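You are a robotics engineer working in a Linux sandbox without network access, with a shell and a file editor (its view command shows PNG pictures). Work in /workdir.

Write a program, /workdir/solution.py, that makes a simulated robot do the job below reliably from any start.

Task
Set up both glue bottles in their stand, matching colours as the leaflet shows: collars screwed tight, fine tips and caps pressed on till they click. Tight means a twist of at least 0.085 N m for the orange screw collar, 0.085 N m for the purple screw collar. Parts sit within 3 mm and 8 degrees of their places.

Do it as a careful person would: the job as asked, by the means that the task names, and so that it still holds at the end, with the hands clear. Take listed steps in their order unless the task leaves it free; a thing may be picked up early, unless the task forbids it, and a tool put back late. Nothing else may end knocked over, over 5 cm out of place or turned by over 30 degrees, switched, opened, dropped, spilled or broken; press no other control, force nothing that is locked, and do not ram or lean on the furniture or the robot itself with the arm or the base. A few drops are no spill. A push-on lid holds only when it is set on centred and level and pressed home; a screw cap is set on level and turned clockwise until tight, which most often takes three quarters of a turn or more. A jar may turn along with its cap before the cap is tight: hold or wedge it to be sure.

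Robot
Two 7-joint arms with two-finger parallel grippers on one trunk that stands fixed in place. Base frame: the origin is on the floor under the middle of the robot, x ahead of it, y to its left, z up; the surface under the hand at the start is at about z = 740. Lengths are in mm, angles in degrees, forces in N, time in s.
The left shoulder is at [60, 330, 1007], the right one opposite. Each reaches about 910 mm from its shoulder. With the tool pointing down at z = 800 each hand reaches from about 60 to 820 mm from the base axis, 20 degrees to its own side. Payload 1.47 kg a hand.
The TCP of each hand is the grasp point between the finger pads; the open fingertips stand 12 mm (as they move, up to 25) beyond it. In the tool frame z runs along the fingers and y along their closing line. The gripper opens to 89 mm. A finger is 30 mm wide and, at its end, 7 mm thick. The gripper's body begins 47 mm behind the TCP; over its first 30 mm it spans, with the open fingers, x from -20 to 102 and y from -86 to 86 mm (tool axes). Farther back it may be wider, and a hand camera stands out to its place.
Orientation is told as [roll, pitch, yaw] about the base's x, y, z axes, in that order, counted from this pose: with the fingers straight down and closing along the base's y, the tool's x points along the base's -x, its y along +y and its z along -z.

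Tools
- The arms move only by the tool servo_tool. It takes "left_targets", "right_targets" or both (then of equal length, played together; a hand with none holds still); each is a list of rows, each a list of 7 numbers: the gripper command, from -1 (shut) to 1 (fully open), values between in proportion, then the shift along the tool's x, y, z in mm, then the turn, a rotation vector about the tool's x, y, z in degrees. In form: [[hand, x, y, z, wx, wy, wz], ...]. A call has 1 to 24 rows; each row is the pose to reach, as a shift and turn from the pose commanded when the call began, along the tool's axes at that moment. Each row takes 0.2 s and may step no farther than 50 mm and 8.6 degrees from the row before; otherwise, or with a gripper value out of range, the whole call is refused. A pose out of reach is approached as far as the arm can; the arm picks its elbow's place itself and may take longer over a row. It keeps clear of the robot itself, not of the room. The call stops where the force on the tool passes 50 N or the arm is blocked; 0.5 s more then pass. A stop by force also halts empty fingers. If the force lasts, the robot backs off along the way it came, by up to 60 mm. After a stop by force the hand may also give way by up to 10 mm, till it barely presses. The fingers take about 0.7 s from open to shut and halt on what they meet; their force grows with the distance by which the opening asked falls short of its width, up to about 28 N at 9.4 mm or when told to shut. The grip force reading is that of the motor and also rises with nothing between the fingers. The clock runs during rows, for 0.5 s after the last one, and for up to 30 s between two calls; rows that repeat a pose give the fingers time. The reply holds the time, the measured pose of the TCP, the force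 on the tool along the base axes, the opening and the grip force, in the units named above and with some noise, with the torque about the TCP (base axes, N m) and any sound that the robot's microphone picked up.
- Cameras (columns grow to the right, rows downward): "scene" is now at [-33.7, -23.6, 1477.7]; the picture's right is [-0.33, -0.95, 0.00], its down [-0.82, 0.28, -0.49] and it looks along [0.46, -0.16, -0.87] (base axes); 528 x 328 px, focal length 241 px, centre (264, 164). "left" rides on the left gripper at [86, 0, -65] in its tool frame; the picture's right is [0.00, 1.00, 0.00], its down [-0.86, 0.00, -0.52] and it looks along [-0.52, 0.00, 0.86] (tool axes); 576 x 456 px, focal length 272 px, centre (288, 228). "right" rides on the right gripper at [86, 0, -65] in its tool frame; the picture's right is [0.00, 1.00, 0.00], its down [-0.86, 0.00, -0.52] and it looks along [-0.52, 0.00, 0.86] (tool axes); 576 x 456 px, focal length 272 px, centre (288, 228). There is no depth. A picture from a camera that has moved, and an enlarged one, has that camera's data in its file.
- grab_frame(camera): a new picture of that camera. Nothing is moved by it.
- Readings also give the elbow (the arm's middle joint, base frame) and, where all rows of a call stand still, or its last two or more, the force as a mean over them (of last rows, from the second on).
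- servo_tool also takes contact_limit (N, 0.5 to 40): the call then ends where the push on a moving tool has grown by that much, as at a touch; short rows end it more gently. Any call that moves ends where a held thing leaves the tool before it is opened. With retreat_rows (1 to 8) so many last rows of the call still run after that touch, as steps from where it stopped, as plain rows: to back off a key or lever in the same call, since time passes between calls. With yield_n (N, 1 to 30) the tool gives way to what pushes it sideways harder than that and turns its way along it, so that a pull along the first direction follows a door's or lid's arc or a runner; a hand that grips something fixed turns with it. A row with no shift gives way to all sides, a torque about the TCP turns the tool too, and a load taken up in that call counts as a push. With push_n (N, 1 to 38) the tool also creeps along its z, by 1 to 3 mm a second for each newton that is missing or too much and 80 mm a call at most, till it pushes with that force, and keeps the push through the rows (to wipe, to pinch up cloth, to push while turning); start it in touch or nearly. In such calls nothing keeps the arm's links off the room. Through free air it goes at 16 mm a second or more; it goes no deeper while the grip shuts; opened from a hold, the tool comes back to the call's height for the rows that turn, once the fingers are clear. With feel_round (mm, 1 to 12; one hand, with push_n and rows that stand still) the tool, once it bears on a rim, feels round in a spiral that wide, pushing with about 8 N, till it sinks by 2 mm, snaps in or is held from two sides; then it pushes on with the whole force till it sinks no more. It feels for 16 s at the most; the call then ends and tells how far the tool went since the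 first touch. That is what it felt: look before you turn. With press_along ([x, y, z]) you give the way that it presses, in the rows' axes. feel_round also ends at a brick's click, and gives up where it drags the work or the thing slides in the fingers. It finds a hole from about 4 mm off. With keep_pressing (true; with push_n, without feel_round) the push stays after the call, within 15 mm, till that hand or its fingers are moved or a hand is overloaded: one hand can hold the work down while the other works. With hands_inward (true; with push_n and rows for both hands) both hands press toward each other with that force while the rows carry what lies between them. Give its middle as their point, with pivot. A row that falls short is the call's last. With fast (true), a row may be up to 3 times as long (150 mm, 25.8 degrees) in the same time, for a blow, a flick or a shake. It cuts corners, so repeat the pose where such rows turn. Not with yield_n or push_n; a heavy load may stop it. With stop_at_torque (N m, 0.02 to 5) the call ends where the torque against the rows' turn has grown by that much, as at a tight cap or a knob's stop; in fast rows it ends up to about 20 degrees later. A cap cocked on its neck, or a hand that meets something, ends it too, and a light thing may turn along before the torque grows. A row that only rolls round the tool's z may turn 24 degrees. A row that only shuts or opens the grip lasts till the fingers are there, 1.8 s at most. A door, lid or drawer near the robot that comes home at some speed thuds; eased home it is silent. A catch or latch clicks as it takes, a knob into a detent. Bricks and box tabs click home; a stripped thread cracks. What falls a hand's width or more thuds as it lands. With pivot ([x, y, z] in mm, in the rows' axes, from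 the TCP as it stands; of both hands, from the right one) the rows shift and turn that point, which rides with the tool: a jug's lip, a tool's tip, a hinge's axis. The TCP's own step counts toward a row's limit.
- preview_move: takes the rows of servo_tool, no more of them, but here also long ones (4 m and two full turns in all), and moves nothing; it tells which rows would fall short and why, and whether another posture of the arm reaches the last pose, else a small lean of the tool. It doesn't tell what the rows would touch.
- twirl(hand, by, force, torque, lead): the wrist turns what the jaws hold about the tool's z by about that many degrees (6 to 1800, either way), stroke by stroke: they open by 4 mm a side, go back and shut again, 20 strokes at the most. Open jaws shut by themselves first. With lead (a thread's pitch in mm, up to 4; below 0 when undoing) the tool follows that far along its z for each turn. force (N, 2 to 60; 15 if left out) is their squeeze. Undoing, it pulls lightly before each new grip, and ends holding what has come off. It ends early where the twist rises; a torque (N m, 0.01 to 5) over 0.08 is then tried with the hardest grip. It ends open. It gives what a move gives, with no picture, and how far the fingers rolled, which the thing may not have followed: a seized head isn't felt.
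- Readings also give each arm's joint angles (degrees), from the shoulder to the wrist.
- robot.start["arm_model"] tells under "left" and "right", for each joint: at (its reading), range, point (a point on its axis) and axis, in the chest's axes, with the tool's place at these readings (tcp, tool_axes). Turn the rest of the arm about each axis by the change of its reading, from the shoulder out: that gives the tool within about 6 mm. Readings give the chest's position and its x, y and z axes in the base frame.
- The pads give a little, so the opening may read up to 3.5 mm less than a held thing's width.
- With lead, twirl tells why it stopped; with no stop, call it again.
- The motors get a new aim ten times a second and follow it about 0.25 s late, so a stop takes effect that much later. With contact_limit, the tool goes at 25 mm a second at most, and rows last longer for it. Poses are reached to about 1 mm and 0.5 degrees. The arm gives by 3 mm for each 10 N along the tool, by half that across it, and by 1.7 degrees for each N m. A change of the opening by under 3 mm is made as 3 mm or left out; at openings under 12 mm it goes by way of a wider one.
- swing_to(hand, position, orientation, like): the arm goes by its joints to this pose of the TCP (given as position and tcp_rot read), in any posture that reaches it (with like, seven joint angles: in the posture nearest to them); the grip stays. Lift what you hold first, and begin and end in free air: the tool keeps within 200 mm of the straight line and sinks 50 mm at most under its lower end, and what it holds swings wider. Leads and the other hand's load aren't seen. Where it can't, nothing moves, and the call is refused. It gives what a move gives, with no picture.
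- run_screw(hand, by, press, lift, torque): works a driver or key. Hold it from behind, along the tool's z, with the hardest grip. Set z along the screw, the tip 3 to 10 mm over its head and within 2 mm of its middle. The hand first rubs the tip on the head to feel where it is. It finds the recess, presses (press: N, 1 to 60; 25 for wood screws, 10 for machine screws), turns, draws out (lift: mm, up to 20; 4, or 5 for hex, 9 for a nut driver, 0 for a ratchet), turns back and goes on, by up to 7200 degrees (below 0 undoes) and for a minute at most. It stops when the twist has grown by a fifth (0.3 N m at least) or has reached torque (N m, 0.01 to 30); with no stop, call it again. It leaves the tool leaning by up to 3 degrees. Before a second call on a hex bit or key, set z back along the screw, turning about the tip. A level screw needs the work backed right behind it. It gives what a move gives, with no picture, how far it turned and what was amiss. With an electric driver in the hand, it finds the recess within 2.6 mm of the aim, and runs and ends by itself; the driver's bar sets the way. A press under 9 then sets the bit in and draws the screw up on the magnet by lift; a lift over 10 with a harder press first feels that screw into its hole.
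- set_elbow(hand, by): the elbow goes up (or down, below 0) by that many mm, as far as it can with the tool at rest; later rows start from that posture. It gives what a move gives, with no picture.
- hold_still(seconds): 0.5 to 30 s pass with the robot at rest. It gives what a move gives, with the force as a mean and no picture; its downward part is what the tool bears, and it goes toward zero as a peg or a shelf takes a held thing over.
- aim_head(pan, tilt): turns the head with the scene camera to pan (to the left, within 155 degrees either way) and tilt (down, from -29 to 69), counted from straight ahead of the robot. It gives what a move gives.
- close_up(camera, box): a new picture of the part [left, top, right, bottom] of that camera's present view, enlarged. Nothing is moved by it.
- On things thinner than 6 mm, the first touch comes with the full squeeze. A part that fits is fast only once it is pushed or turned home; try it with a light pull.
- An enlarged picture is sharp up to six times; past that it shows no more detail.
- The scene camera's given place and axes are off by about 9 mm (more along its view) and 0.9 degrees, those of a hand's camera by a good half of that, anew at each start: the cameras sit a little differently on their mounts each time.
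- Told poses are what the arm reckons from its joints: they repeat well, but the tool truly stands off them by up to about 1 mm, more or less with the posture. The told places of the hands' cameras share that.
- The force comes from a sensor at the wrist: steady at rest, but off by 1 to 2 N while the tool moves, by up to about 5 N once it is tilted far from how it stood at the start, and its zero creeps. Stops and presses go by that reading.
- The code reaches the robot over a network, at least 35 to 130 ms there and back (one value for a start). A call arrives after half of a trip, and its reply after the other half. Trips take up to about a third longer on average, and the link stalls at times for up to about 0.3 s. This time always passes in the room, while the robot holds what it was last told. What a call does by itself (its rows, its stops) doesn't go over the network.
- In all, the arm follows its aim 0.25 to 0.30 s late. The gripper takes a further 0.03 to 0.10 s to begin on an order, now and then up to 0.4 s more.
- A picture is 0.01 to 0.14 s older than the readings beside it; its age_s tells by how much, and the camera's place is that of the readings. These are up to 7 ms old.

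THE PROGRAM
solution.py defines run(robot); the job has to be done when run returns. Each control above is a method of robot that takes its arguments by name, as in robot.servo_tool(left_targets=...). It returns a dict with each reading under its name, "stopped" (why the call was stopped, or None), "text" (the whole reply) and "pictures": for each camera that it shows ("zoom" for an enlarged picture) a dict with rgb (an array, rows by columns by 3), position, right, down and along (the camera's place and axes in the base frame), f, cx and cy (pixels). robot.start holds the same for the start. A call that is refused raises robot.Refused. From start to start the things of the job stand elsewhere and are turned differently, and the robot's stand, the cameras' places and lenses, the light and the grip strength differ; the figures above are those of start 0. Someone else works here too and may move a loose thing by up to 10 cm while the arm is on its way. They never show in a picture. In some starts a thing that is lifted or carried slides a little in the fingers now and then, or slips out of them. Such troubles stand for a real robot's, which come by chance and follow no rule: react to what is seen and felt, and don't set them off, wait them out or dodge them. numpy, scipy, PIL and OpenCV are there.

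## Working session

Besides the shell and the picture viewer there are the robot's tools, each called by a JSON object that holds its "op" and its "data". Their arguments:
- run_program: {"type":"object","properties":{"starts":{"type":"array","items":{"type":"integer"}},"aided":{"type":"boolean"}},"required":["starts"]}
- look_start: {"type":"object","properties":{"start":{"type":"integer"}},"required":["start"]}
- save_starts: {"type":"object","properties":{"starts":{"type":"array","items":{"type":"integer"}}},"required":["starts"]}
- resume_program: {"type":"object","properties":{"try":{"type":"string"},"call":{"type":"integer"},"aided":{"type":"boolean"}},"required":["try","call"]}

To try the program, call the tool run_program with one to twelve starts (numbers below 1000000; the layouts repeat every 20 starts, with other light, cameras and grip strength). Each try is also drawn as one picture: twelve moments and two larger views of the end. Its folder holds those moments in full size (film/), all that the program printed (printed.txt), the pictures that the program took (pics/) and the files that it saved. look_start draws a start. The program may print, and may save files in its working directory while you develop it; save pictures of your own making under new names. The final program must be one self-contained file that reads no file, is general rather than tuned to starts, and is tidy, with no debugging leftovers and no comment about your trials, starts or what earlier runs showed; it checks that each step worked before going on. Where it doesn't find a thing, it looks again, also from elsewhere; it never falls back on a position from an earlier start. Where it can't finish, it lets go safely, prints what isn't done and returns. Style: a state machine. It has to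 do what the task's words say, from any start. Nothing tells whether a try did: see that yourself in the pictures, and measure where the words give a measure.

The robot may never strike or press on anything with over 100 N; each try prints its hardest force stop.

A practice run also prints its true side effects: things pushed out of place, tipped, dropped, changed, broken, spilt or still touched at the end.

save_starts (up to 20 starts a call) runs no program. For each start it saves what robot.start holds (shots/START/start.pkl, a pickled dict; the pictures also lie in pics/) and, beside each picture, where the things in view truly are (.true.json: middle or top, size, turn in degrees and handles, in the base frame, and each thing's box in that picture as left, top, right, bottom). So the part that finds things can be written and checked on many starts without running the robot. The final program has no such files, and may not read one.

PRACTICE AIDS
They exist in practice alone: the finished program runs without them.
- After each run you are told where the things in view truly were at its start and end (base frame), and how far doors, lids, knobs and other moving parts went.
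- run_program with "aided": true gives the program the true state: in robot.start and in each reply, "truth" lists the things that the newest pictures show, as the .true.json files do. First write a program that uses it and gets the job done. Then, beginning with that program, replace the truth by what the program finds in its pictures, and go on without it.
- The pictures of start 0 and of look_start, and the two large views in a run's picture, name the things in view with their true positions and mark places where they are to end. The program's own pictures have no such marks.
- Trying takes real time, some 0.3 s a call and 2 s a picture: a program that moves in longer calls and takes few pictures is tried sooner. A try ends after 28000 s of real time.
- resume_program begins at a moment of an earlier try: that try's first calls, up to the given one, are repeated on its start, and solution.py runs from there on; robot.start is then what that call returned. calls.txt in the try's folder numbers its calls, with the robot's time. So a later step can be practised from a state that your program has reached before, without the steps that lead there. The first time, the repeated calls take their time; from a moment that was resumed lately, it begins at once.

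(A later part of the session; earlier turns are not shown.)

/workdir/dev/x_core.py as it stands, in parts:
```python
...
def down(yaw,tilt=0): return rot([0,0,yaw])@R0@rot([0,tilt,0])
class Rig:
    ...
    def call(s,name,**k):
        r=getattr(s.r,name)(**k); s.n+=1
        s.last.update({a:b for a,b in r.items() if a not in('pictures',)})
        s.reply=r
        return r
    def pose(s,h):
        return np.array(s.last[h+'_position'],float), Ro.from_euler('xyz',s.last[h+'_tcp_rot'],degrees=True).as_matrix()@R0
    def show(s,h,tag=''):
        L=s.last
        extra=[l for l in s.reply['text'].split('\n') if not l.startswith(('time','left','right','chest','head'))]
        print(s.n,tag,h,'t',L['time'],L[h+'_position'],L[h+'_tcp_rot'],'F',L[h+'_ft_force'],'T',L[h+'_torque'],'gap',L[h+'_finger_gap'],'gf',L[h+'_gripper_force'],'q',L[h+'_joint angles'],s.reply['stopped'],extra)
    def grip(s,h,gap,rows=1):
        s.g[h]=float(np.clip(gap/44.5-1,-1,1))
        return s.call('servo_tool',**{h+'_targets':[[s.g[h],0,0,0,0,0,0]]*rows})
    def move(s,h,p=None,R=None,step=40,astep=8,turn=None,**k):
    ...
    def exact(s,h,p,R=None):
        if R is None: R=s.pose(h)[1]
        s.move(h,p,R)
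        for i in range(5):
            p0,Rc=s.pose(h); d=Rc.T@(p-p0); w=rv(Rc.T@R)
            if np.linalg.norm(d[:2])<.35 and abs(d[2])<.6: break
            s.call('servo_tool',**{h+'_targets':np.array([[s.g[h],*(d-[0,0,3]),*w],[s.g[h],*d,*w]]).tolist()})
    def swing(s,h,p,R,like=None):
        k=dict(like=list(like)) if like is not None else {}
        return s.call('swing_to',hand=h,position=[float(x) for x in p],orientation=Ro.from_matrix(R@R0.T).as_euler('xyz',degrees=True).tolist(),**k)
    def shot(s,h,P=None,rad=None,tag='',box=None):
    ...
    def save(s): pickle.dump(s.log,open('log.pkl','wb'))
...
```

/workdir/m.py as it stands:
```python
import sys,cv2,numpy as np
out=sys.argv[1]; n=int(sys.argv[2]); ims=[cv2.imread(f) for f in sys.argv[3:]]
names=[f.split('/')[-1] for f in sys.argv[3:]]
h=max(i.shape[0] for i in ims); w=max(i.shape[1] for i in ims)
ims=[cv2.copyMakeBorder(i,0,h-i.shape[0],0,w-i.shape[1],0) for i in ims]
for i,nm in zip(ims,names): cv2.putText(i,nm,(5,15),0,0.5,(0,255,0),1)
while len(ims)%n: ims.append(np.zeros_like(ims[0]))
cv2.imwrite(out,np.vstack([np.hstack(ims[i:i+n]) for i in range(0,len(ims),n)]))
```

{"op": "resume_program", "data": {"try": "011_start0", "call": 122, "aided": true}}

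```text
start 0: the program ran to its end; ended at 430 s after 85 calls; force stops 0; side effects: gb orange collar is still touched; picture: runs/012_start0/film.png
truly, at the start (base frame, mm): orange label glue bottle middle [465.0, -248.0, 787.0], turned -125.0 degrees; purple label glue bottle middle [565.0, -231.0, 778.0], turned -159.0 degrees; orange screw collar middle [292.0, -2.0, 761.0], turned -7.0 degrees; orange fine tip middle [418.0, 109.0, 756.0], turned 68.0 degrees; orange tall cap middle [393.0, -405.0, 747.0], turned 104.0 degrees; purple screw collar middle [325.0, -400.0, 752.0], turned -55.0 degrees; purple tall cap middle [252.0, 172.0, 752.0], turned 112.0 degrees; foam sticker f middle [540.0, -573.0, 754.0], turned -90.0 degrees; glue bottle stand middle [430.0, -70.0, 763.0], turned -90.0 degrees; red foam heart middle [537.0, -639.0, 754.0], turned -90.0 degrees; foam sticker p middle [618.0, -573.0, 754.0], turned -90.0 degrees; glue parts board middle [395.0, -70.0, 749.0], turned -90.0 degrees; foam sticker c middle [618.0, -639.0, 754.0], turned -90.0 degrees; foam sticker o middle [540.0, -705.0, 754.0], turned -90.0 degrees; glue bottle leaflet middle [712.0, -109.0, 873.0], turned -92.0 degrees; foam sticker r middle [696.0, -573.0, 754.0], turned -90.0 degrees
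truly, at the end (base frame, mm): orange label glue bottle middle [431.0, -29.0, 794.0], turned -106.0 degrees; orange screw collar middle [431.0, -29.0, 832.0], turned -30.0 degrees; orange fine tip middle [418.0, 109.0, 756.0], turned 68.0 degrees; orange tall cap middle [393.0, -405.0, 747.0], turned 104.0 degrees; purple screw collar middle [325.0, -400.0, 752.0], turned -55.0 degrees; purple fine tip middle [244.0, 38.0, 747.0], turned -116.0 degrees; purple tall cap middle [250.0, 175.0, 751.0], turned 103.0 degrees; glue bottle stand middle [430.0, -69.0, 763.0], turned -91.0 degrees; glue parts board middle [395.0, -70.0, 749.0], turned -90.0 degrees; glue bottle leaflet middle [712.0, -109.0, 873.0], turned -92.0 degrees
 0.5, -0.2] [-0.08, -0.04, 0.38]  []
0.4 -166.7 [430.8, -28.2, 850.5] [0.5, 0.1, -0.2] [-0.06, -0.02, 0.37]  []
0.4 162.9 [430.5, -28.2, 850.3] [0.2, 0.0, -0.1] [-0.07, 0.01, 0.39]  []
0.4 132.9 [430.7, -28.3, 850.2] [-0.2, 0.0, -0.1] [-0.1, 0.04, 0.38]  []
0.4 103.0 [430.7, -28.1, 850.2] [-0.4, 0.5, -0.3] [-0.04, 0.0, 0.37]  []
0.4 95.3 [432.0, -27.4, 850.5] [1.5, 0.0, 0.4] [-0.01, 0.09, 0.3] stopped in row 4 (le []
   T [('orange label', [431.0, -29.0, 794.0], -104.0, 1), ('orange screw', [432.0, -28.0, 832.0], -28.0, 1), ('glue bottle ', [430.0, -69.0, 763.0], -91.0, 1)]
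0.5 65.8 [431.2, -27.8, 850.6] [0.0, 0.4, 0.0] [-0.04, -0.01, 0.35]  []
0.5 35.5 [431.8, -27.7, 850.4] [-0.4, 0.4, -0.1] [-0.05, -0.05, 0.36]  []
0.5 5.6 [431.8, -27.6, 850.3] [-0.4, -0.4, 0.0] [-0.07, -0.05, 0.36]  []
0.5 -24.5 [431.5, -27.9, 850.2] [0.1, 0.2, -0.2] [-0.08, 0.04, 0.35]  []
0.5 -54.2 [431.5, -27.9, 850.2] [-0.9, -0.5, 0.0] [-0.13, 0.05, 0.33]  []
   T [('orange label', [431.0, -28.0, 794.0], -105.0, 1), ('orange screw', [431.0, -27.0, 832.0], -30.0, 1), ('glue bottle ', [430.0, -69.0, 763.0], -91.0, 0)]
70 shut left t 395.1 [430.3, -29.1, 850.6] [0.1, 0.1, -70.3] F [-0.1, 0.2, -0.3] T [-0.06, 0.04, 0.0] gap 24.8 gf 28.4 q [17.6, 19.0, 28.3, 115.5, -12.1, 48.3, 162.4] None []
0.5 -100.2 [430.4, -29.5, 850.6] [0.1, 0.3, -0.2] [-0.05, -0.02, 0.12]  []
0.5 -130.2 [430.4, -29.3, 850.5] [-0.1, 0.2, -0.1] [-0.04, 0.0, 0.14]  []
0.5 -160.2 [429.8, -29.2, 850.5] [-0.3, 0.2, -0.2] [-0.04, 0.01, 0.13]  []
0.5 169.9 [429.7, -28.8, 850.5] [-0.1, 0.6, -0.1] [-0.02, -0.01, 0.12]  []
0.5 140.2 [430.2, -28.8, 850.4] [0.0, 0.0, -0.1] [-0.02, 0.01, 0.13]  []
0.5 109.9 [430.4, -29.0, 850.5] [0.0, 0.9, -0.1] [-0.05, 0.0, 0.12]  []
0.5 98.7 [430.9, -29.0, 850.5] [1.2, 0.2, -0.2] [-0.06, 0.09, 0.28] stopped in row 5 (le []
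   T [('orange label', [431.0, -29.0, 794.0], -104.0, 1), ('orange screw', [431.0, -30.0, 832.0], -28.0, 1), ('glue bottle ', [430.0, -69.0, 763.0], -91.0, 0)]
0.7 68.8 [430.5, -29.4, 850.7] [0.7, 0.5, -0.3] [-0.08, -0.04, 0.39]  []
0.7 38.8 [430.7, -28.8, 850.6] [-0.3, 0.7, 0.0] [-0.04, -0.01, 0.4]  []
0.7 9.0 [431.0, -29.0, 850.7] [-0.3, 1.0, -0.2] [-0.04, -0.02, 0.4]  []
0.7 -21.2 [431.5, -29.0, 850.6] [0.3, 1.9, 0.6] [0.02, -0.06, 0.39]  []
0.7 -51.2 [430.9, -29.2, 850.5] [-0.3, 0.1, -0.4] [-0.06, 0.01, 0.4]  []
   T [('orange label', [431.0, -29.0, 794.0], -106.0, 0), ('orange screw', [431.0, -29.0, 832.0], -30.0, 0), ('glue bottle ', [430.0, -69.0, 763.0], -91.0, 0)]
```

```bash
cd /workdir; cut -c1-200 runs/012_start0/printed.txt | head -24
```

```text
9 shut left t 291.5 [430.8, -28.7, 850.5] [-0.3, -0.2, -70.1] F [-0.3, 0.3, 0.0] T [-0.06, -0.02, 0.01] gap 24.8 gf 27.7 q [16.0, 19.3, 29.8, 115.5, -12.2, 48.2, 162.4] None []
0.1 -99.9 [430.4, -28.9, 850.3] [-0.2, 0.5, -0.2] [-0.08, 0.0, 0.02]  []
0.1 -130.2 [430.3, -28.8, 850.1] [-0.7, 0.3, 0.0] [-0.04, 0.01, 0.02]  []
0.1 -160.1 [430.3, -28.9, 850.4] [-0.6, -0.2, 0.0] [-0.02, 0.0, 0.02]  []
0.1 169.9 [430.5, -29.0, 850.6] [-1.4, 0.7, -0.3] [0.0, 0.11, 0.02]  []
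0.1 140.2 [430.2, -28.9, 850.3] [0.0, 0.2, -0.2] [-0.03, 0.02, 0.01]  []
0.1 110.0 [430.6, -28.6, 850.2] [-0.7, 0.2, -0.3] [-0.02, 0.0, 0.02]  []
0.1 105.4 [431.0, -28.8, 850.2] [0.4, 0.4, -0.3] [-0.08, 0.04, 0.06] stopped in row 4 (le []
   T [('orange label', [431.0, -30.0, 794.0], -99.0, 0), ('orange screw', [431.0, -30.0, 833.0], 157.0, 0), ('glue bottle ', [430.0, -69.0, 763.0], -91.0, 0)]
0.1 103.9 [431.4, -28.4, 850.1] [0.9, -0.1, -0.1] [-0.03, 0.07, 0.09] stopped in row 3 (le []
   T [('orange label', [431.0, -29.0, 794.0], -97.0, 1), ('orange screw', [432.0, -29.0, 833.0], 155.0, 1), ('glue bottle ', [430.0, -69.0, 763.0], -91.0, 0)]
0.1 102.5 [432.2, -27.9, 849.9] [0.6, 0.3, -0.1] [-0.05, 0.02, 0.1] stopped in row 3 (le []
   T [('orange label', [431.0, -28.0, 794.0], -96.0, 1), ('orange screw', [432.0, -29.0, 833.0], 154.0, 1), ('glue bottle ', [430.0, -69.0, 763.0], -91.0, 0)]
0.13 99.3 [433.3, -27.5, 849.6] [1.1, -0.1, 0.0] [0.03, 0.11, 0.14] stopped in row 3 (le []
   T [('orange label', [431.0, -28.0, 794.0], -96.0, 2), ('orange screw', [433.0, -28.0, 833.0], 151.0, 2), ('glue bottle ', [430.0, -69.0, 763.0], -91.0, 0)]
0.16 96.3 [434.2, -27.5, 849.7] [1.5, -0.8, -0.2] [-0.01, 0.1, 0.17] stopped in row 3 (le []
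   T [('orange label', [432.0, -28.0, 794.0], -96.0, 3), ('orange screw', [433.0, -28.0, 833.0], 147.0, 3), ('glue bottle ', [430.0, -69.0, 763.0], -91.0, 0)]
0.2 93.6 [435.1, -27.1, 849.8] [1.7, -0.3, 0.1] [-0.11, 0.12, 0.19] stopped in row 3 (le []
   T [('orange label', [432.0, -28.0, 794.0], -95.0, 3), ('orange screw', [434.0, -28.0, 833.0], 145.0, 3), ('glue bottle ', [430.0, -69.0, 763.0], -91.0, 0)]
0.25 90.1 [435.8, -26.8, 849.9] [-0.1, 1.4, 0.0] [-0.23, 0.1, 0.03] stopped in row 3 (le []
   T [('orange label', [432.0, -28.0, 794.0], -94.0, 4), ('orange screw', [435.0, -28.0, 833.0], 141.0, 4), ('glue bottle ', [430.0, -69.0, 763.0], -90.0, 0)]
0.3 60.2 [436.0, -27.2, 850.2] [0.0, 0.1, -0.1] [-0.05, -0.04, 0.02]  []
0.3 30.2 [436.1, -27.5, 849.7] [0.1, 0.2, -0.1] [-0.1, -0.03, 0.02]  []
0.3 -0.1 [436.3, -27.6, 849.4] [-0.5, -1.8, -0.2] [-0.2, 0.07, 0.03]  []
```

```bash
cd /workdir; cut -c1-170 runs/012_start0/printed.txt | sed -n 25,48p; python3 m.py v/a.png 3 $(ls runs/012_start0/pics/*zoom.png | tail -1)
```

```text
0.3 -30.2 [436.2, -27.6, 849.9] [-0.4, -0.6, 0.0] [-0.14, 0.01, 0.02]  []
0.3 -59.7 [435.8, -27.3, 849.5] [-1.4, -1.6, -0.2] [-0.23, -0.01, 0.1]  []
   T [('orange label', [432.0, -28.0, 795.0], -98.0, 3), ('orange screw', [434.0, -27.0, 833.0], -9.0, 3), ('glue bottle ', [431.0, -69.0, 763.0], -90.0, 0)]
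47 shut left t 347.4 [429.3, -29.2, 850.6] [0.0, 0.1, -69.7] F [-0.3, 0.5, 0.0] T [-0.09, -0.02, 0.0] gap 24.8 gf 28.0 q [16.5, 19.1, 29.5, 115.6, -12.5, 48.4, 163.3] Non
0.3 -99.7 [430.1, -28.4, 850.7] [0.3, 0.4, -0.1] [-0.05, -0.03, 0.14]  []
0.3 -107.6 [430.3, -28.3, 850.6] [0.3, 0.0, -0.3] [-0.02, 0.0, 0.18] stopped in row 4 (le []
   T [('orange label', [430.0, -29.0, 794.0], -104.0, 1), ('orange screw', [430.0, -29.0, 832.0], -29.0, 1), ('glue bottle ', [430.0, -69.0, 763.0], -91.0, 0)]
0.4 -136.8 [431.2, -27.7, 850.6] [0.3, 0.5, -0.2] [-0.08, -0.04, 0.38]  []
0.4 -166.7 [430.8, -28.2, 850.5] [0.5, 0.1, -0.2] [-0.06, -0.02, 0.37]  []
0.4 162.9 [430.5, -28.2, 850.3] [0.2, 0.0, -0.1] [-0.07, 0.01, 0.39]  []
0.4 132.9 [430.7, -28.3, 850.2] [-0.2, 0.0, -0.1] [-0.1, 0.04, 0.38]  []
0.4 103.0 [430.7, -28.1, 850.2] [-0.4, 0.5, -0.3] [-0.04, 0.0, 0.37]  []
0.4 95.3 [432.0, -27.4, 850.5] [1.5, 0.0, 0.4] [-0.01, 0.09, 0.3] stopped in row 4 (le []
   T [('orange label', [431.0, -29.0, 794.0], -104.0, 1), ('orange screw', [432.0, -28.0, 832.0], -28.0, 1), ('glue bottle ', [430.0, -69.0, 763.0], -91.0, 1)]
0.5 65.8 [431.2, -27.8, 850.6] [0.0, 0.4, 0.0] [-0.04, -0.01, 0.35]  []
0.5 35.5 [431.8, -27.7, 850.4] [-0.4, 0.4, -0.1] [-0.05, -0.05, 0.36]  []
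0.5 5.6 [431.8, -27.6, 850.3] [-0.4, -0.4, 0.0] [-0.07, -0.05, 0.36]  []
0.5 -24.5 [431.5, -27.9, 850.2] [0.1, 0.2, -0.2] [-0.08, 0.04, 0.35]  []
0.5 -54.2 [431.5, -27.9, 850.2] [-0.9, -0.5, 0.0] [-0.13, 0.05, 0.33]  []
   T [('orange label', [431.0, -28.0, 794.0], -105.0, 1), ('orange screw', [431.0, -27.0, 832.0], -30.0, 1), ('glue bottle ', [430.0, -69.0, 763.0], -91.0, 0)]
70 shut left t 395.1 [430.3, -29.1, 850.6] [0.1, 0.1, -70.3] F [-0.1, 0.2, -0.3] T [-0.06, 0.04, 0.0] gap 24.8 gf 28.4 q [17.6, 19.0, 28.3, 115.5, -12.1, 48.3, 162.4] Non
0.5 -100.2 [430.4, -29.5, 850.6] [0.1, 0.3, -0.2] [-0.05, -0.02, 0.12]  []
0.5 -130.2 [430.4, -29.3, 850.5] [-0.1, 0.2, -0.1] [-0.04, 0.0, 0.14]  []
0.5 -160.2 [429.8, -29.2, 850.5] [-0.3, 0.2, -0.2] [-0.04, 0.01, 0.13]  []
```

```bash
cd /workdir; cat > dev/e7.py <<'E'
def run(robot):
    g=Rig(robot); g.g['left']=-.2
    try: go(g)
    finally: g.save()
def tr(g,word):
    r=g.call('grab_frame',camera='scene')
    print('   T',[(t['name'][:12],t['centre'],t['yaw'],t['tilt']) for t in r['truth'] if any(w in t['name'] for w in word)])
def go(g):
    h='left'; W=['orange label','orange screw','stand']
    g.move('right',[380,-300,950],down(150))
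    g.move(h,R=down(230))
    n=0
    for st in range(4):
        g.grip(h,36)
        if st:
            for y in (90,180,270): g.move(h,R=down(y))
        g.exact(h,np.array([430.2,-29,820+29.]),down(290)); g.grip(h,0); g.show(h,'shut')
        if st<2:
            g.call('servo_tool',left_targets=[[-1,0,0,.07*(i+1),0,0,14*(i+1)] for i in range(20)],stop_at_torque=.06); g.show(h); tr(g,W)
            if not g.reply['stopped']: continue
        for i in range(70):
            r=g.call('servo_tool',left_targets=[[-1,0,0,0,0,0,4]]); L=g.last
            print((L['left_tcp_rot'][2],L['left_torque'][2]),end=' ')
            if L['left_torque'][2]>.05: n+=1; print(); tr(g,W)
            if n>12: break
        if n>12: break
    g.grip(h,36); tr(g,W)
    g.call('twirl',hand=h,by=180,lead=1.75,torque=.15,force=25); g.show(h,'twirl'); tr(g,W)
E
cat dev/x_core.py dev/e7.py > solution.py
```

```text
(no output)
```

{"op": "resume_program", "data": {"try": "009_start0", "call": 77, "aided": true}}

```text
start 0: the program ran to its end; ended at 323 s after 94 calls; force stops 0; side effects: none; picture: runs/013_start0/film.png
truly, at the start (base frame, mm): orange label glue bottle middle [465.0, -248.0, 787.0], turned -125.0 degrees; purple label glue bottle middle [565.0, -231.0, 778.0], turned -159.0 degrees; orange screw collar middle [292.0, -2.0, 761.0], turned -7.0 degrees; orange fine tip middle [418.0, 109.0, 756.0], turned 68.0 degrees; orange tall cap middle [393.0, -405.0, 747.0], turned 104.0 degrees; purple screw collar middle [325.0, -400.0, 752.0], turned -55.0 degrees; purple tall cap middle [252.0, 172.0, 752.0], turned 112.0 degrees; foam sticker f middle [540.0, -573.0, 754.0], turned -90.0 degrees; glue bottle stand middle [430.0, -70.0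, 763.0], turned -90.0 degrees; red foam heart middle [537.0, -639.0, 754.0], turned -90.0 degrees; foam sticker p middle [618.0, -573.0, 754.0], turned -90.0 degrees; glue parts board middle [395.0, -70.0, 749.0], turned -90.0 degrees; foam sticker c middle [618.0, -639.0, 754.0], turned -90.0 degrees; foam sticker o middle [540.0, -705.0, 754.0], turned -90.0 degrees; glue bottle leaflet middle [712.0, -109.0, 873.0], turned -92.0 degrees; foam sticker r middle [696.0, -573.0, 754.0], turned -90.0 degrees
truly, at the end (base frame, mm): orange label glue bottle middle [430.0, -30.0, 793.0], turned -100.0 degrees; purple label glue bottle middle [565.0, -231.0, 778.0], turned -159.0 degrees; orange screw collar middle [430.0, -30.0, 832.0], turned -24.0 degrees; orange fine tip middle [418.0, 109.0, 756.0], turned 68.0 degrees; orange tall cap middle [393.0, -405.0, 747.0], turned 104.0 degrees; purple screw collar middle [325.0, -400.0, 752.0], turned -55.0 degrees; purple fine tip middle [244.0, 38.0, 747.0], turned -116.0 degrees; purple tall cap middle [251.0, 175.0, 751.0], turned 102.0 degrees; glue bottle stand middle [430.0, -69.0, 763.0], turned -91.0 degrees; glue parts board middle [395.0, -70.0, 749.0], turned -90.0 degrees; glue bottle leaflet middle [712.0, -109.0, 873.0], turned -92.0 degrees; red foam heart middle [537.0, -639.0, 754.0], turned -90.0 degrees
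3.0, 1), ('orange screw', [430.0, -29.0, 832.0], -15.0, 1), ('glue bottle ', [430.0, -69.0, 763.0], -90.0, 0)]
(142.3, 0.13) 
   T [('orange label', [430.0, -29.0, 794.0], -103.0, 1), ('orange screw', [430.0, -29.0, 832.0], -19.0, 1), ('glue bottle ', [430.0, -69.0, 763.0], -90.0, 0)]
(138.2, 0.14) 
   T [('orange label', [430.0, -29.0, 794.0], -103.0, 1), ('orange screw', [430.0, -29.0, 832.0], -23.0, 1), ('glue bottle ', [430.0, -69.0, 763.0], -90.0, 0)]
(134.4, 0.16) 
   T [('orange label', [430.0, -29.0, 794.0], -104.0, 1), ('orange screw', [430.0, -28.0, 832.0], -27.0, 1), ('glue bottle ', [430.0, -69.0, 763.0], -90.0, 0)]
(130.8, 0.38) 
   T [('orange label', [430.0, -30.0, 794.0], -105.0, 1), ('orange screw', [430.0, -29.0, 832.0], -30.0, 1), ('glue bottle ', [430.0, -69.0, 763.0], -91.0, 0)]
(126.6, 0.36) 
   T [('orange label', [430.0, -30.0, 794.0], -105.0, 1), ('orange screw', [430.0, -29.0, 832.0], -30.0, 1), ('glue bottle ', [430.0, -69.0, 763.0], -91.0, 0)]
(122.5, 0.32) 
   T [('orange label', [430.0, -30.0, 794.0], -105.0, 1), ('orange screw', [430.0, -29.0, 832.0], -30.0, 1), ('glue bottle ', [430.0, -69.0, 763.0], -91.0, 0)]
(118.2, 0.26) 
   T [('orange label', [430.0, -30.0, 794.0], -105.0, 1), ('orange screw', [430.0, -30.0, 832.0], -29.0, 1), ('glue bottle ', [430.0, -69.0, 763.0], -91.0, 0)]
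(114.3, 0.21) 
   T [('orange label', [430.0, -30.0, 794.0], -105.0, 0), ('orange screw', [430.0, -30.0, 832.0], -29.0, 0), ('glue bottle ', [430.0, -69.0, 763.0], -91.0, 0)]
(110.2, 0.12) 
   T [('orange label', [430.0, -30.0, 794.0], -104.0, 0), ('orange screw', [430.0, -30.0, 832.0], -28.0, 0), ('glue bottle ', [430.0, -69.0, 763.0], -91.0, 0)]
(106.5, 0.24) 
   T [('orange label', [430.0, -30.0, 794.0], -105.0, 0), ('orange screw', [430.0, -30.0, 832.0], -29.0, 0), ('glue bottle ', [430.0, -69.0, 763.0], -91.0, 0)]
   T [('orange label', [430.0, -30.0, 793.0], -100.0, 0), ('orange screw', [430.0, -30.0, 832.0], -25.0, 0), ('glue bottle ', [430.0, -69.0, 763.0], -91.0, 0)]
93 twirl left t 323.2 [430.3, -28.9, 848.8] [-0.1, 0.0, 98.9] F [-0.1, 0.2, 0.0] T [-0.05, 0.0, 0.0] gap 36.8 gf 0.1 q [20.0, 18.7, 25.6, 115.8, -10.9, 47.7, -29.4] the twist at the wrist rose to the torque asked for ['fingers rolled: 2.0', 'strokes: 2', 'stopped: the twist at the wrist rose to the torque asked for']
   T [('orange label', [430.0, -30.0, 793.0], -100.0, 0), ('orange screw', [430.0, -30.0, 832.0], -24.0, 0), ('glue bottle ', [430.0, -69.0, 763.0], -91.0, 0)]
```

```bash
cd /workdir; cut -c1-420 runs/013_start0/printed.txt | head -16; tail -3 runs/013_start0/calls.txt
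```

```text
10 shut left t 232.4 [429.5, -29.4, 849.4] [0.4, -0.1, -69.8] F [-0.2, 0.2, 0.1] T [-0.07, 0.02, 0.0] gap 24.8 gf 28.0 q [42.7, 16.8, 1.7, 116.1, -1.1, 46.8, 155.3] None []
11  left t 238.2 [430.1, -29.6, 847.5] [-0.4, -0.2, 9.9] F [-0.1, 0.1, -0.2] T [-0.08, 0.03, 0.01] gap 24.8 gf 27.8 q [4.9, 22.4, 42.0, 115.6, -19.7, 48.6, -112.1] None []
   T [('orange label', [429.0, -30.0, 794.0], -100.0, 0), ('orange screw', [429.0, -30.0, 834.0], 47.0, 0), ('glue bottle ', [429.0, -70.0, 763.0], -90.0, 0)]
18 shut left t 250.2 [430.2, -29.2, 848.6] [0.1, 0.0, -69.9] F [-0.3, 0.3, -0.3] T [-0.07, 0.0, 0.02] gap 24.8 gf 27.7 q [43.8, 17.1, 0.4, 115.8, -0.2, 47.1, 154.4] None []
19  left t 254.8 [430.2, -28.4, 847.4] [0.1, -0.1, 10.1] F [0.3, 0.3, -0.1] T [-0.02, 0.0, 0.01] gap 24.8 gf 27.5 q [6.4, 22.1, 40.5, 115.4, -19.0, 49.1, -112.4] None []
   T [('orange label', [430.0, -29.0, 794.0], -101.0, 1), ('orange screw', [430.0, -29.0, 833.0], 128.0, 1), ('glue bottle ', [430.0, -69.0, 763.0], -91.0, 0)]
31 shut left t 272.2 [429.5, -29.1, 849.5] [-0.1, -0.3, -70.0] F [0.1, 0.3, -0.1] T [-0.03, 0.05, 0.02] gap 24.4 gf 27.9 q [44.4, 16.7, -0.3, 116.2, 0.4, 46.8, 153.9] None []
(-74.2, 0.02) (-78.1, 0.02) (-82.1, 0.02) (-85.8, 0.01) (-90.0, 0.02) (-93.9, 0.02) (-97.9, 0.02) (-101.8, 0.02) (-106.0, 0.02) (-110.1, 0.02) (-114.0, 0.02) (-118.0, 0.02) (-121.9, 0.02) (-125.9, 0.02) (-129.8, 0.02) (-133.9, 0.02) (-138.2, 0.01) (-141.9, 0.01) (-145.9, 0.01) (-150.0, 0.02) (-154.2, 0.01) (-158.0, 0.01) (-162.0, 0.02) (-166.0, 0.02) (-170.0, 0.02) (-173.9, 0.02) (-177.8, 0.02) (178.1, 0.01) (174.2, 
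   T [('orange label', [430.0, -29.0, 794.0], -102.0, 1), ('orange screw', [430.0, -29.0, 832.0], -7.0, 1), ('glue bottle ', [430.0, -69.0, 763.0], -90.0, 0)]
(150.2, 0.08) 
   T [('orange label', [430.0, -29.0, 794.0], -102.0, 1), ('orange screw', [430.0, -29.0, 832.0], -11.0, 1), ('glue bottle ', [430.0, -69.0, 763.0], -90.0, 0)]
(146.3, 0.1) 
   T [('orange label', [430.0, -29.0, 794.0], -103.0, 1), ('orange screw', [430.0, -29.0, 832.0], -15.0, 1), ('glue bottle ', [430.0, -69.0, 763.0], -90.0, 0)]
(142.3, 0.13) 
   T [('orange label', [430.0, -29.0, 794.0], -103.0, 1), ('orange screw', [430.0, -29.0, 832.0], -19.0, 1), ('glue bottle ', [430.0, -69.0, 763.0], -90.0, 0)]
(138.2, 0.14) 
169 310.9 s grab_frame
170 323.2 s twirl
171 323.2 s grab_frame
```

```bash
cd /workdir; cat > dev/e8.py <<'E'
def run(robot):
    g=Rig(robot); g.g['left']=-.2
    try: go(g)
    finally: g.save()
def tr(g,word):
    r=g.call('grab_frame',camera='scene')
    print('   T',[(t['name'][:12],t['centre'],t['yaw'],t['tilt']) for t in r['truth'] if any(w in t['name'] for w in word)])
def go(g):
    h='left'; W=['orange label','orange screw','orange fine']
    g.move(h,[430,-29,920])
    M=np.array([400.62,116.18,755.7]); a=np.array([.93,-.37,0]); a/=np.linalg.norm(a)
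    x=-a; z=np.array([0,0,-1.]); R=np.c_[x,np.cross(z,x),z]
    p=M+7.5*x; p[2]=749+25+1.2
    g.swing(h,p+[0,0,120],R); g.grip(h,28); g.exact(h,p+[0,0,20],R); g.shot(h,M,25,tag='pre'); g.exact(h,p,R); g.show(h,'at')
    off=g.pose(h)[1].T@(M-g.pose(h)[0]); print(off)
    g.grip(h,0); g.show(h,'shut')
    g.move(h,p+[0,0,130],R); g.shot(h,g.pose(h)[0]+R@off,25,tag='held')
    H=np.array([300,-20,870.])
    RA=down(-90,-45); RB=down(90,-45)
    g.swing(h,H-RA@off,RA); g.exact(h,H-RA@off,RA); g.show(h,'present')
    H=g.pose(h)[0]+g.pose(h)[1]@off+np.array([-.6,-1.45,.9]); d=RA[:,0]
    pB=H-(10.8+25)*d
    g.grip('right',24)
    g.swing('right',pB-60*d,RB); g.show('right','near'); g.shot('right',H,30,tag='offered')
    print(g.call('preview_move',right_targets=[[0,0,0,60,0,0,0]])['text'])
    g.exact('right',pB-30*d,RB); g.show('right','near'); g.shot('right',H,30,tag='offered')
    g.exact('right',pB-8*d,RB); g.show('right','near'); g.shot('right',H,30,tag='offered')
    g.move('right',pB,RB,step=2,contact_limit=4); g.show('right','there'); g.show('left'); print(pB)
    g.shot('right',H,30,tag='offered'); g.shot('left',H,30,tag='offered')
    g.grip('right',0); g.show('right','shut'); g.show('left')
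    g.grip('left',28); g.show('right','released')
    g.move('left',g.pose('left')[0]-40*RA[:,2]+10*d)
    g.shot('right',H,30,tag='taken'); g.shot('left',H,30,tag='taken'); tr(g,W)
E
cat dev/x_core.py dev/e8.py > solution.py
```

```text
(no output)
```

{"op": "resume_program", "data": {"try": "013_start0", "call": 170, "aided": true}}

```text
start 0: the program ran to its end; ended at 365 s after 43 calls; force stops 0; side effects: gb orange tip is still touched; picture: runs/014_start0/film.png
truly, at the start (base frame, mm): orange label glue bottle middle [465.0, -248.0, 787.0], turned -125.0 degrees; purple label glue bottle middle [565.0, -231.0, 778.0], turned -159.0 degrees; orange screw collar middle [292.0, -2.0, 761.0], turned -7.0 degrees; orange fine tip middle [418.0, 109.0, 756.0], turned 68.0 degrees; orange tall cap middle [393.0, -405.0, 747.0], turned 104.0 degrees; purple screw collar middle [325.0, -400.0, 752.0], turned -55.0 degrees; purple tall cap middle [252.0, 172.0, 752.0], turned 112.0 degrees; foam sticker f middle [540.0, -573.0, 754.0], turned -90.0 degrees; glue bottle stand middle [430.0, -70.0, 763.0], turned -90.0 degrees; red foam heart middle [537.0, -639.0, 754.0], turned -90.0 degrees; foam sticker p middle [618.0, -573.0, 754.0], turned -90.0 degrees; glue parts board middle [395.0, -70.0, 749.0], turned -90.0 degrees; foam sticker c middle [618.0, -639.0, 754.0], turned -90.0 degrees; foam sticker o middle [540.0, -705.0, 754.0], turned -90.0 degrees; glue bottle leaflet middle [712.0, -109.0, 873.0], turned -92.0 degrees; foam sticker r middle [696.0, -573.0, 754.0], turned -90.0 degrees
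truly, at the end (base frame, mm): orange label glue bottle middle [430.0, -30.0, 793.0], turned -100.0 degrees; purple label glue bottle middle [565.0, -231.0, 778.0], turned -159.0 degrees; orange screw collar middle [430.0, -30.0, 832.0], turned -24.0 degrees; orange fine tip middle [299.0, -32.0, 883.0], turned 65.0 degrees; orange tall cap middle [393.0, -405.0, 747.0], turned 104.0 degrees; purple screw collar middle [325.0, -400.0, 752.0], turned -55.0 degrees; purple fine tip middle [244.0, 38.0, 747.0], turned -116.0 degrees; purple tall cap middle [251.0, 175.0, 751.0], turned 102.0 degrees; glue parts board middle [395.0, -70.0, 749.0], turned -90.0 degrees; glue bottle stand middle [430.0, -69.0, 763.0], turned -91.0 degrees; glue bottle leaflet middle [712.0, -109.0, 873.0], turned -92.0 degrees
11 at left t 335.7 [393.5, 118.6, 775.0] [0.0, -0.3, -21.6] F [-0.1, 0.3, -0.2] T [-0.06, 0.0, 0.0] gap 28.0 gf 0.1 q [56.7, 8.5, -23.4, 144.9, 7.1, 27.2, -174.4] None []
[-7.41  0.37 19.34]
12 shut left t 336.7 [393.4, 118.7, 775.1] [0.0, -0.3, -21.8] F [-0.1, 0.2, -0.1] T [-0.05, 0.0, 0.0] gap 12.8 gf 27.7 q [56.6, 8.5, -23.4, 144.9, 7.1, 27.2, -174.6] None []
21 present left t 350.0 [298.5, -0.6, 878.1] [0.3, -45.2, -90.1] F [-0.2, 0.4, -0.3] T [-0.07, -0.02, 0.01] gap 12.8 gf 27.8 q [46.8, -13.7, -0.1, 156.1, 88.0, 28.9, 58.7] None []
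23 near right t 353.1 [298.3, -88.7, 938.7] [0.0, -45.2, 89.9] F [0.1, 0.2, 0.2] T [-0.05, 0.0, 0.0] gap 24.4 gf 0.0 q [34.8, -38.2, -8.2, 165.5, 54.8, 43.2, 78.9] None []
every row is in reach
26 near right t 354.0 [298.4, -67.4, 917.1] [0.3, -44.8, 89.8] F [0.5, 0.2, 0.2] T [-0.05, 0.04, 0.05] gap 24.4 gf 0.0 q [39.8, -31.6, -7.0, 164.5, 62.7, 37.4, 74.3] None []
33 near right t 359.8 [297.7, -52.6, 901.6] [0.1, -45.2, 89.9] F [0.0, 0.3, 0.1] T [-0.04, 0.0, -0.01] gap 24.4 gf 0.0 q [43.3, -26.7, -6.6, 163.4, 70.4, 34.0, 68.8] None []
35 there right t 361.5 [298.6, -45.3, 896.6] [-0.4, -44.6, 90.3] F [0.0, -0.2, 0.1] T [0.01, -0.01, 0.0] gap 24.4 gf 0.2 q [44.4, -24.5, -5.7, 162.4, 72.7, 32.4, 67.6] None []
35  left t 361.5 [298.5, -0.7, 878.2] [0.3, -45.2, -90.1] F [-0.3, 0.1, -0.1] T [-0.03, -0.03, 0.02] gap 12.8 gf 27.8 q [46.8, -13.7, 0.0, 156.1, 88.0, 28.9, 58.7] None []
[298.34 -46.31 895.95]
38 shut right t 362.6 [298.4, -45.8, 896.4] [-0.4, -44.5, 90.3] F [0.1, -1.0, -0.2] T [0.02, -0.01, 0.02] gap 8.8 gf 28.2 q [44.4, -24.6, -5.7, 162.5, 72.6, 32.4, 67.6] None []
38  left t 362.6 [298.6, -0.3, 878.1] [0.2, -45.2, -90.1] F [-0.1, 1.2, 0.1] T [-0.06, 0.0, 0.0] gap 12.8 gf 27.3 q [46.7, -13.7, -0.1, 156.2, 87.9, 29.0, 58.8] None []
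39 released right t 363.7 [298.4, -45.6, 896.5] [-0.4, -44.6, 90.3] F [0.3, 0.0, -0.2] T [0.02, 0.03, 0.02] gap 8.8 gf 28.0 q [44.4, -24.6, -5.7, 162.5, 72.7, 32.4, 67.6] None []
   T [('orange label', [430.0, -30.0, 793.0], -100.0, 0), ('orange screw', [430.0, -30.0, 832.0], -24.0, 0), ('orange fine ', [299.0, -32.0, 883.0], 65.0, 45)]
```

```bash
cd /workdir; head -4 runs/014_start0/printed.txt | cut -c1-220; python3 m.py v/a.png 3 $(ls runs/014_start0/pics/*zoom.png | tail -9); tail -4 runs/014_start0/calls.txt
```

```text
11 at left t 335.7 [393.5, 118.6, 775.0] [0.0, -0.3, -21.6] F [-0.1, 0.3, -0.2] T [-0.06, 0.0, 0.0] gap 28.0 gf 0.1 q [56.7, 8.5, -23.4, 144.9, 7.1, 27.2, -174.4] None []
[-7.41  0.37 19.34]
12 shut left t 336.7 [393.4, 118.7, 775.1] [0.0, -0.3, -21.8] F [-0.1, 0.2, -0.1] T [-0.05, 0.0, 0.0] gap 12.8 gf 27.7 q [56.6, 8.5, -23.4, 144.9, 7.1, 27.2, -174.6] None []
21 present left t 350.0 [298.5, -0.6, 878.1] [0.3, -45.2, -90.1] F [-0.2, 0.4, -0.3] T [-0.07, -0.02, 0.01] gap 12.8 gf 27.8 q [46.8, -13.7, -0.1, 156.1, 88.0, 28.9, 58.7] None []
210 364.7 s servo_tool
211 364.7 s close_up
212 364.8 s close_up
213 364.8 s grab_frame
```

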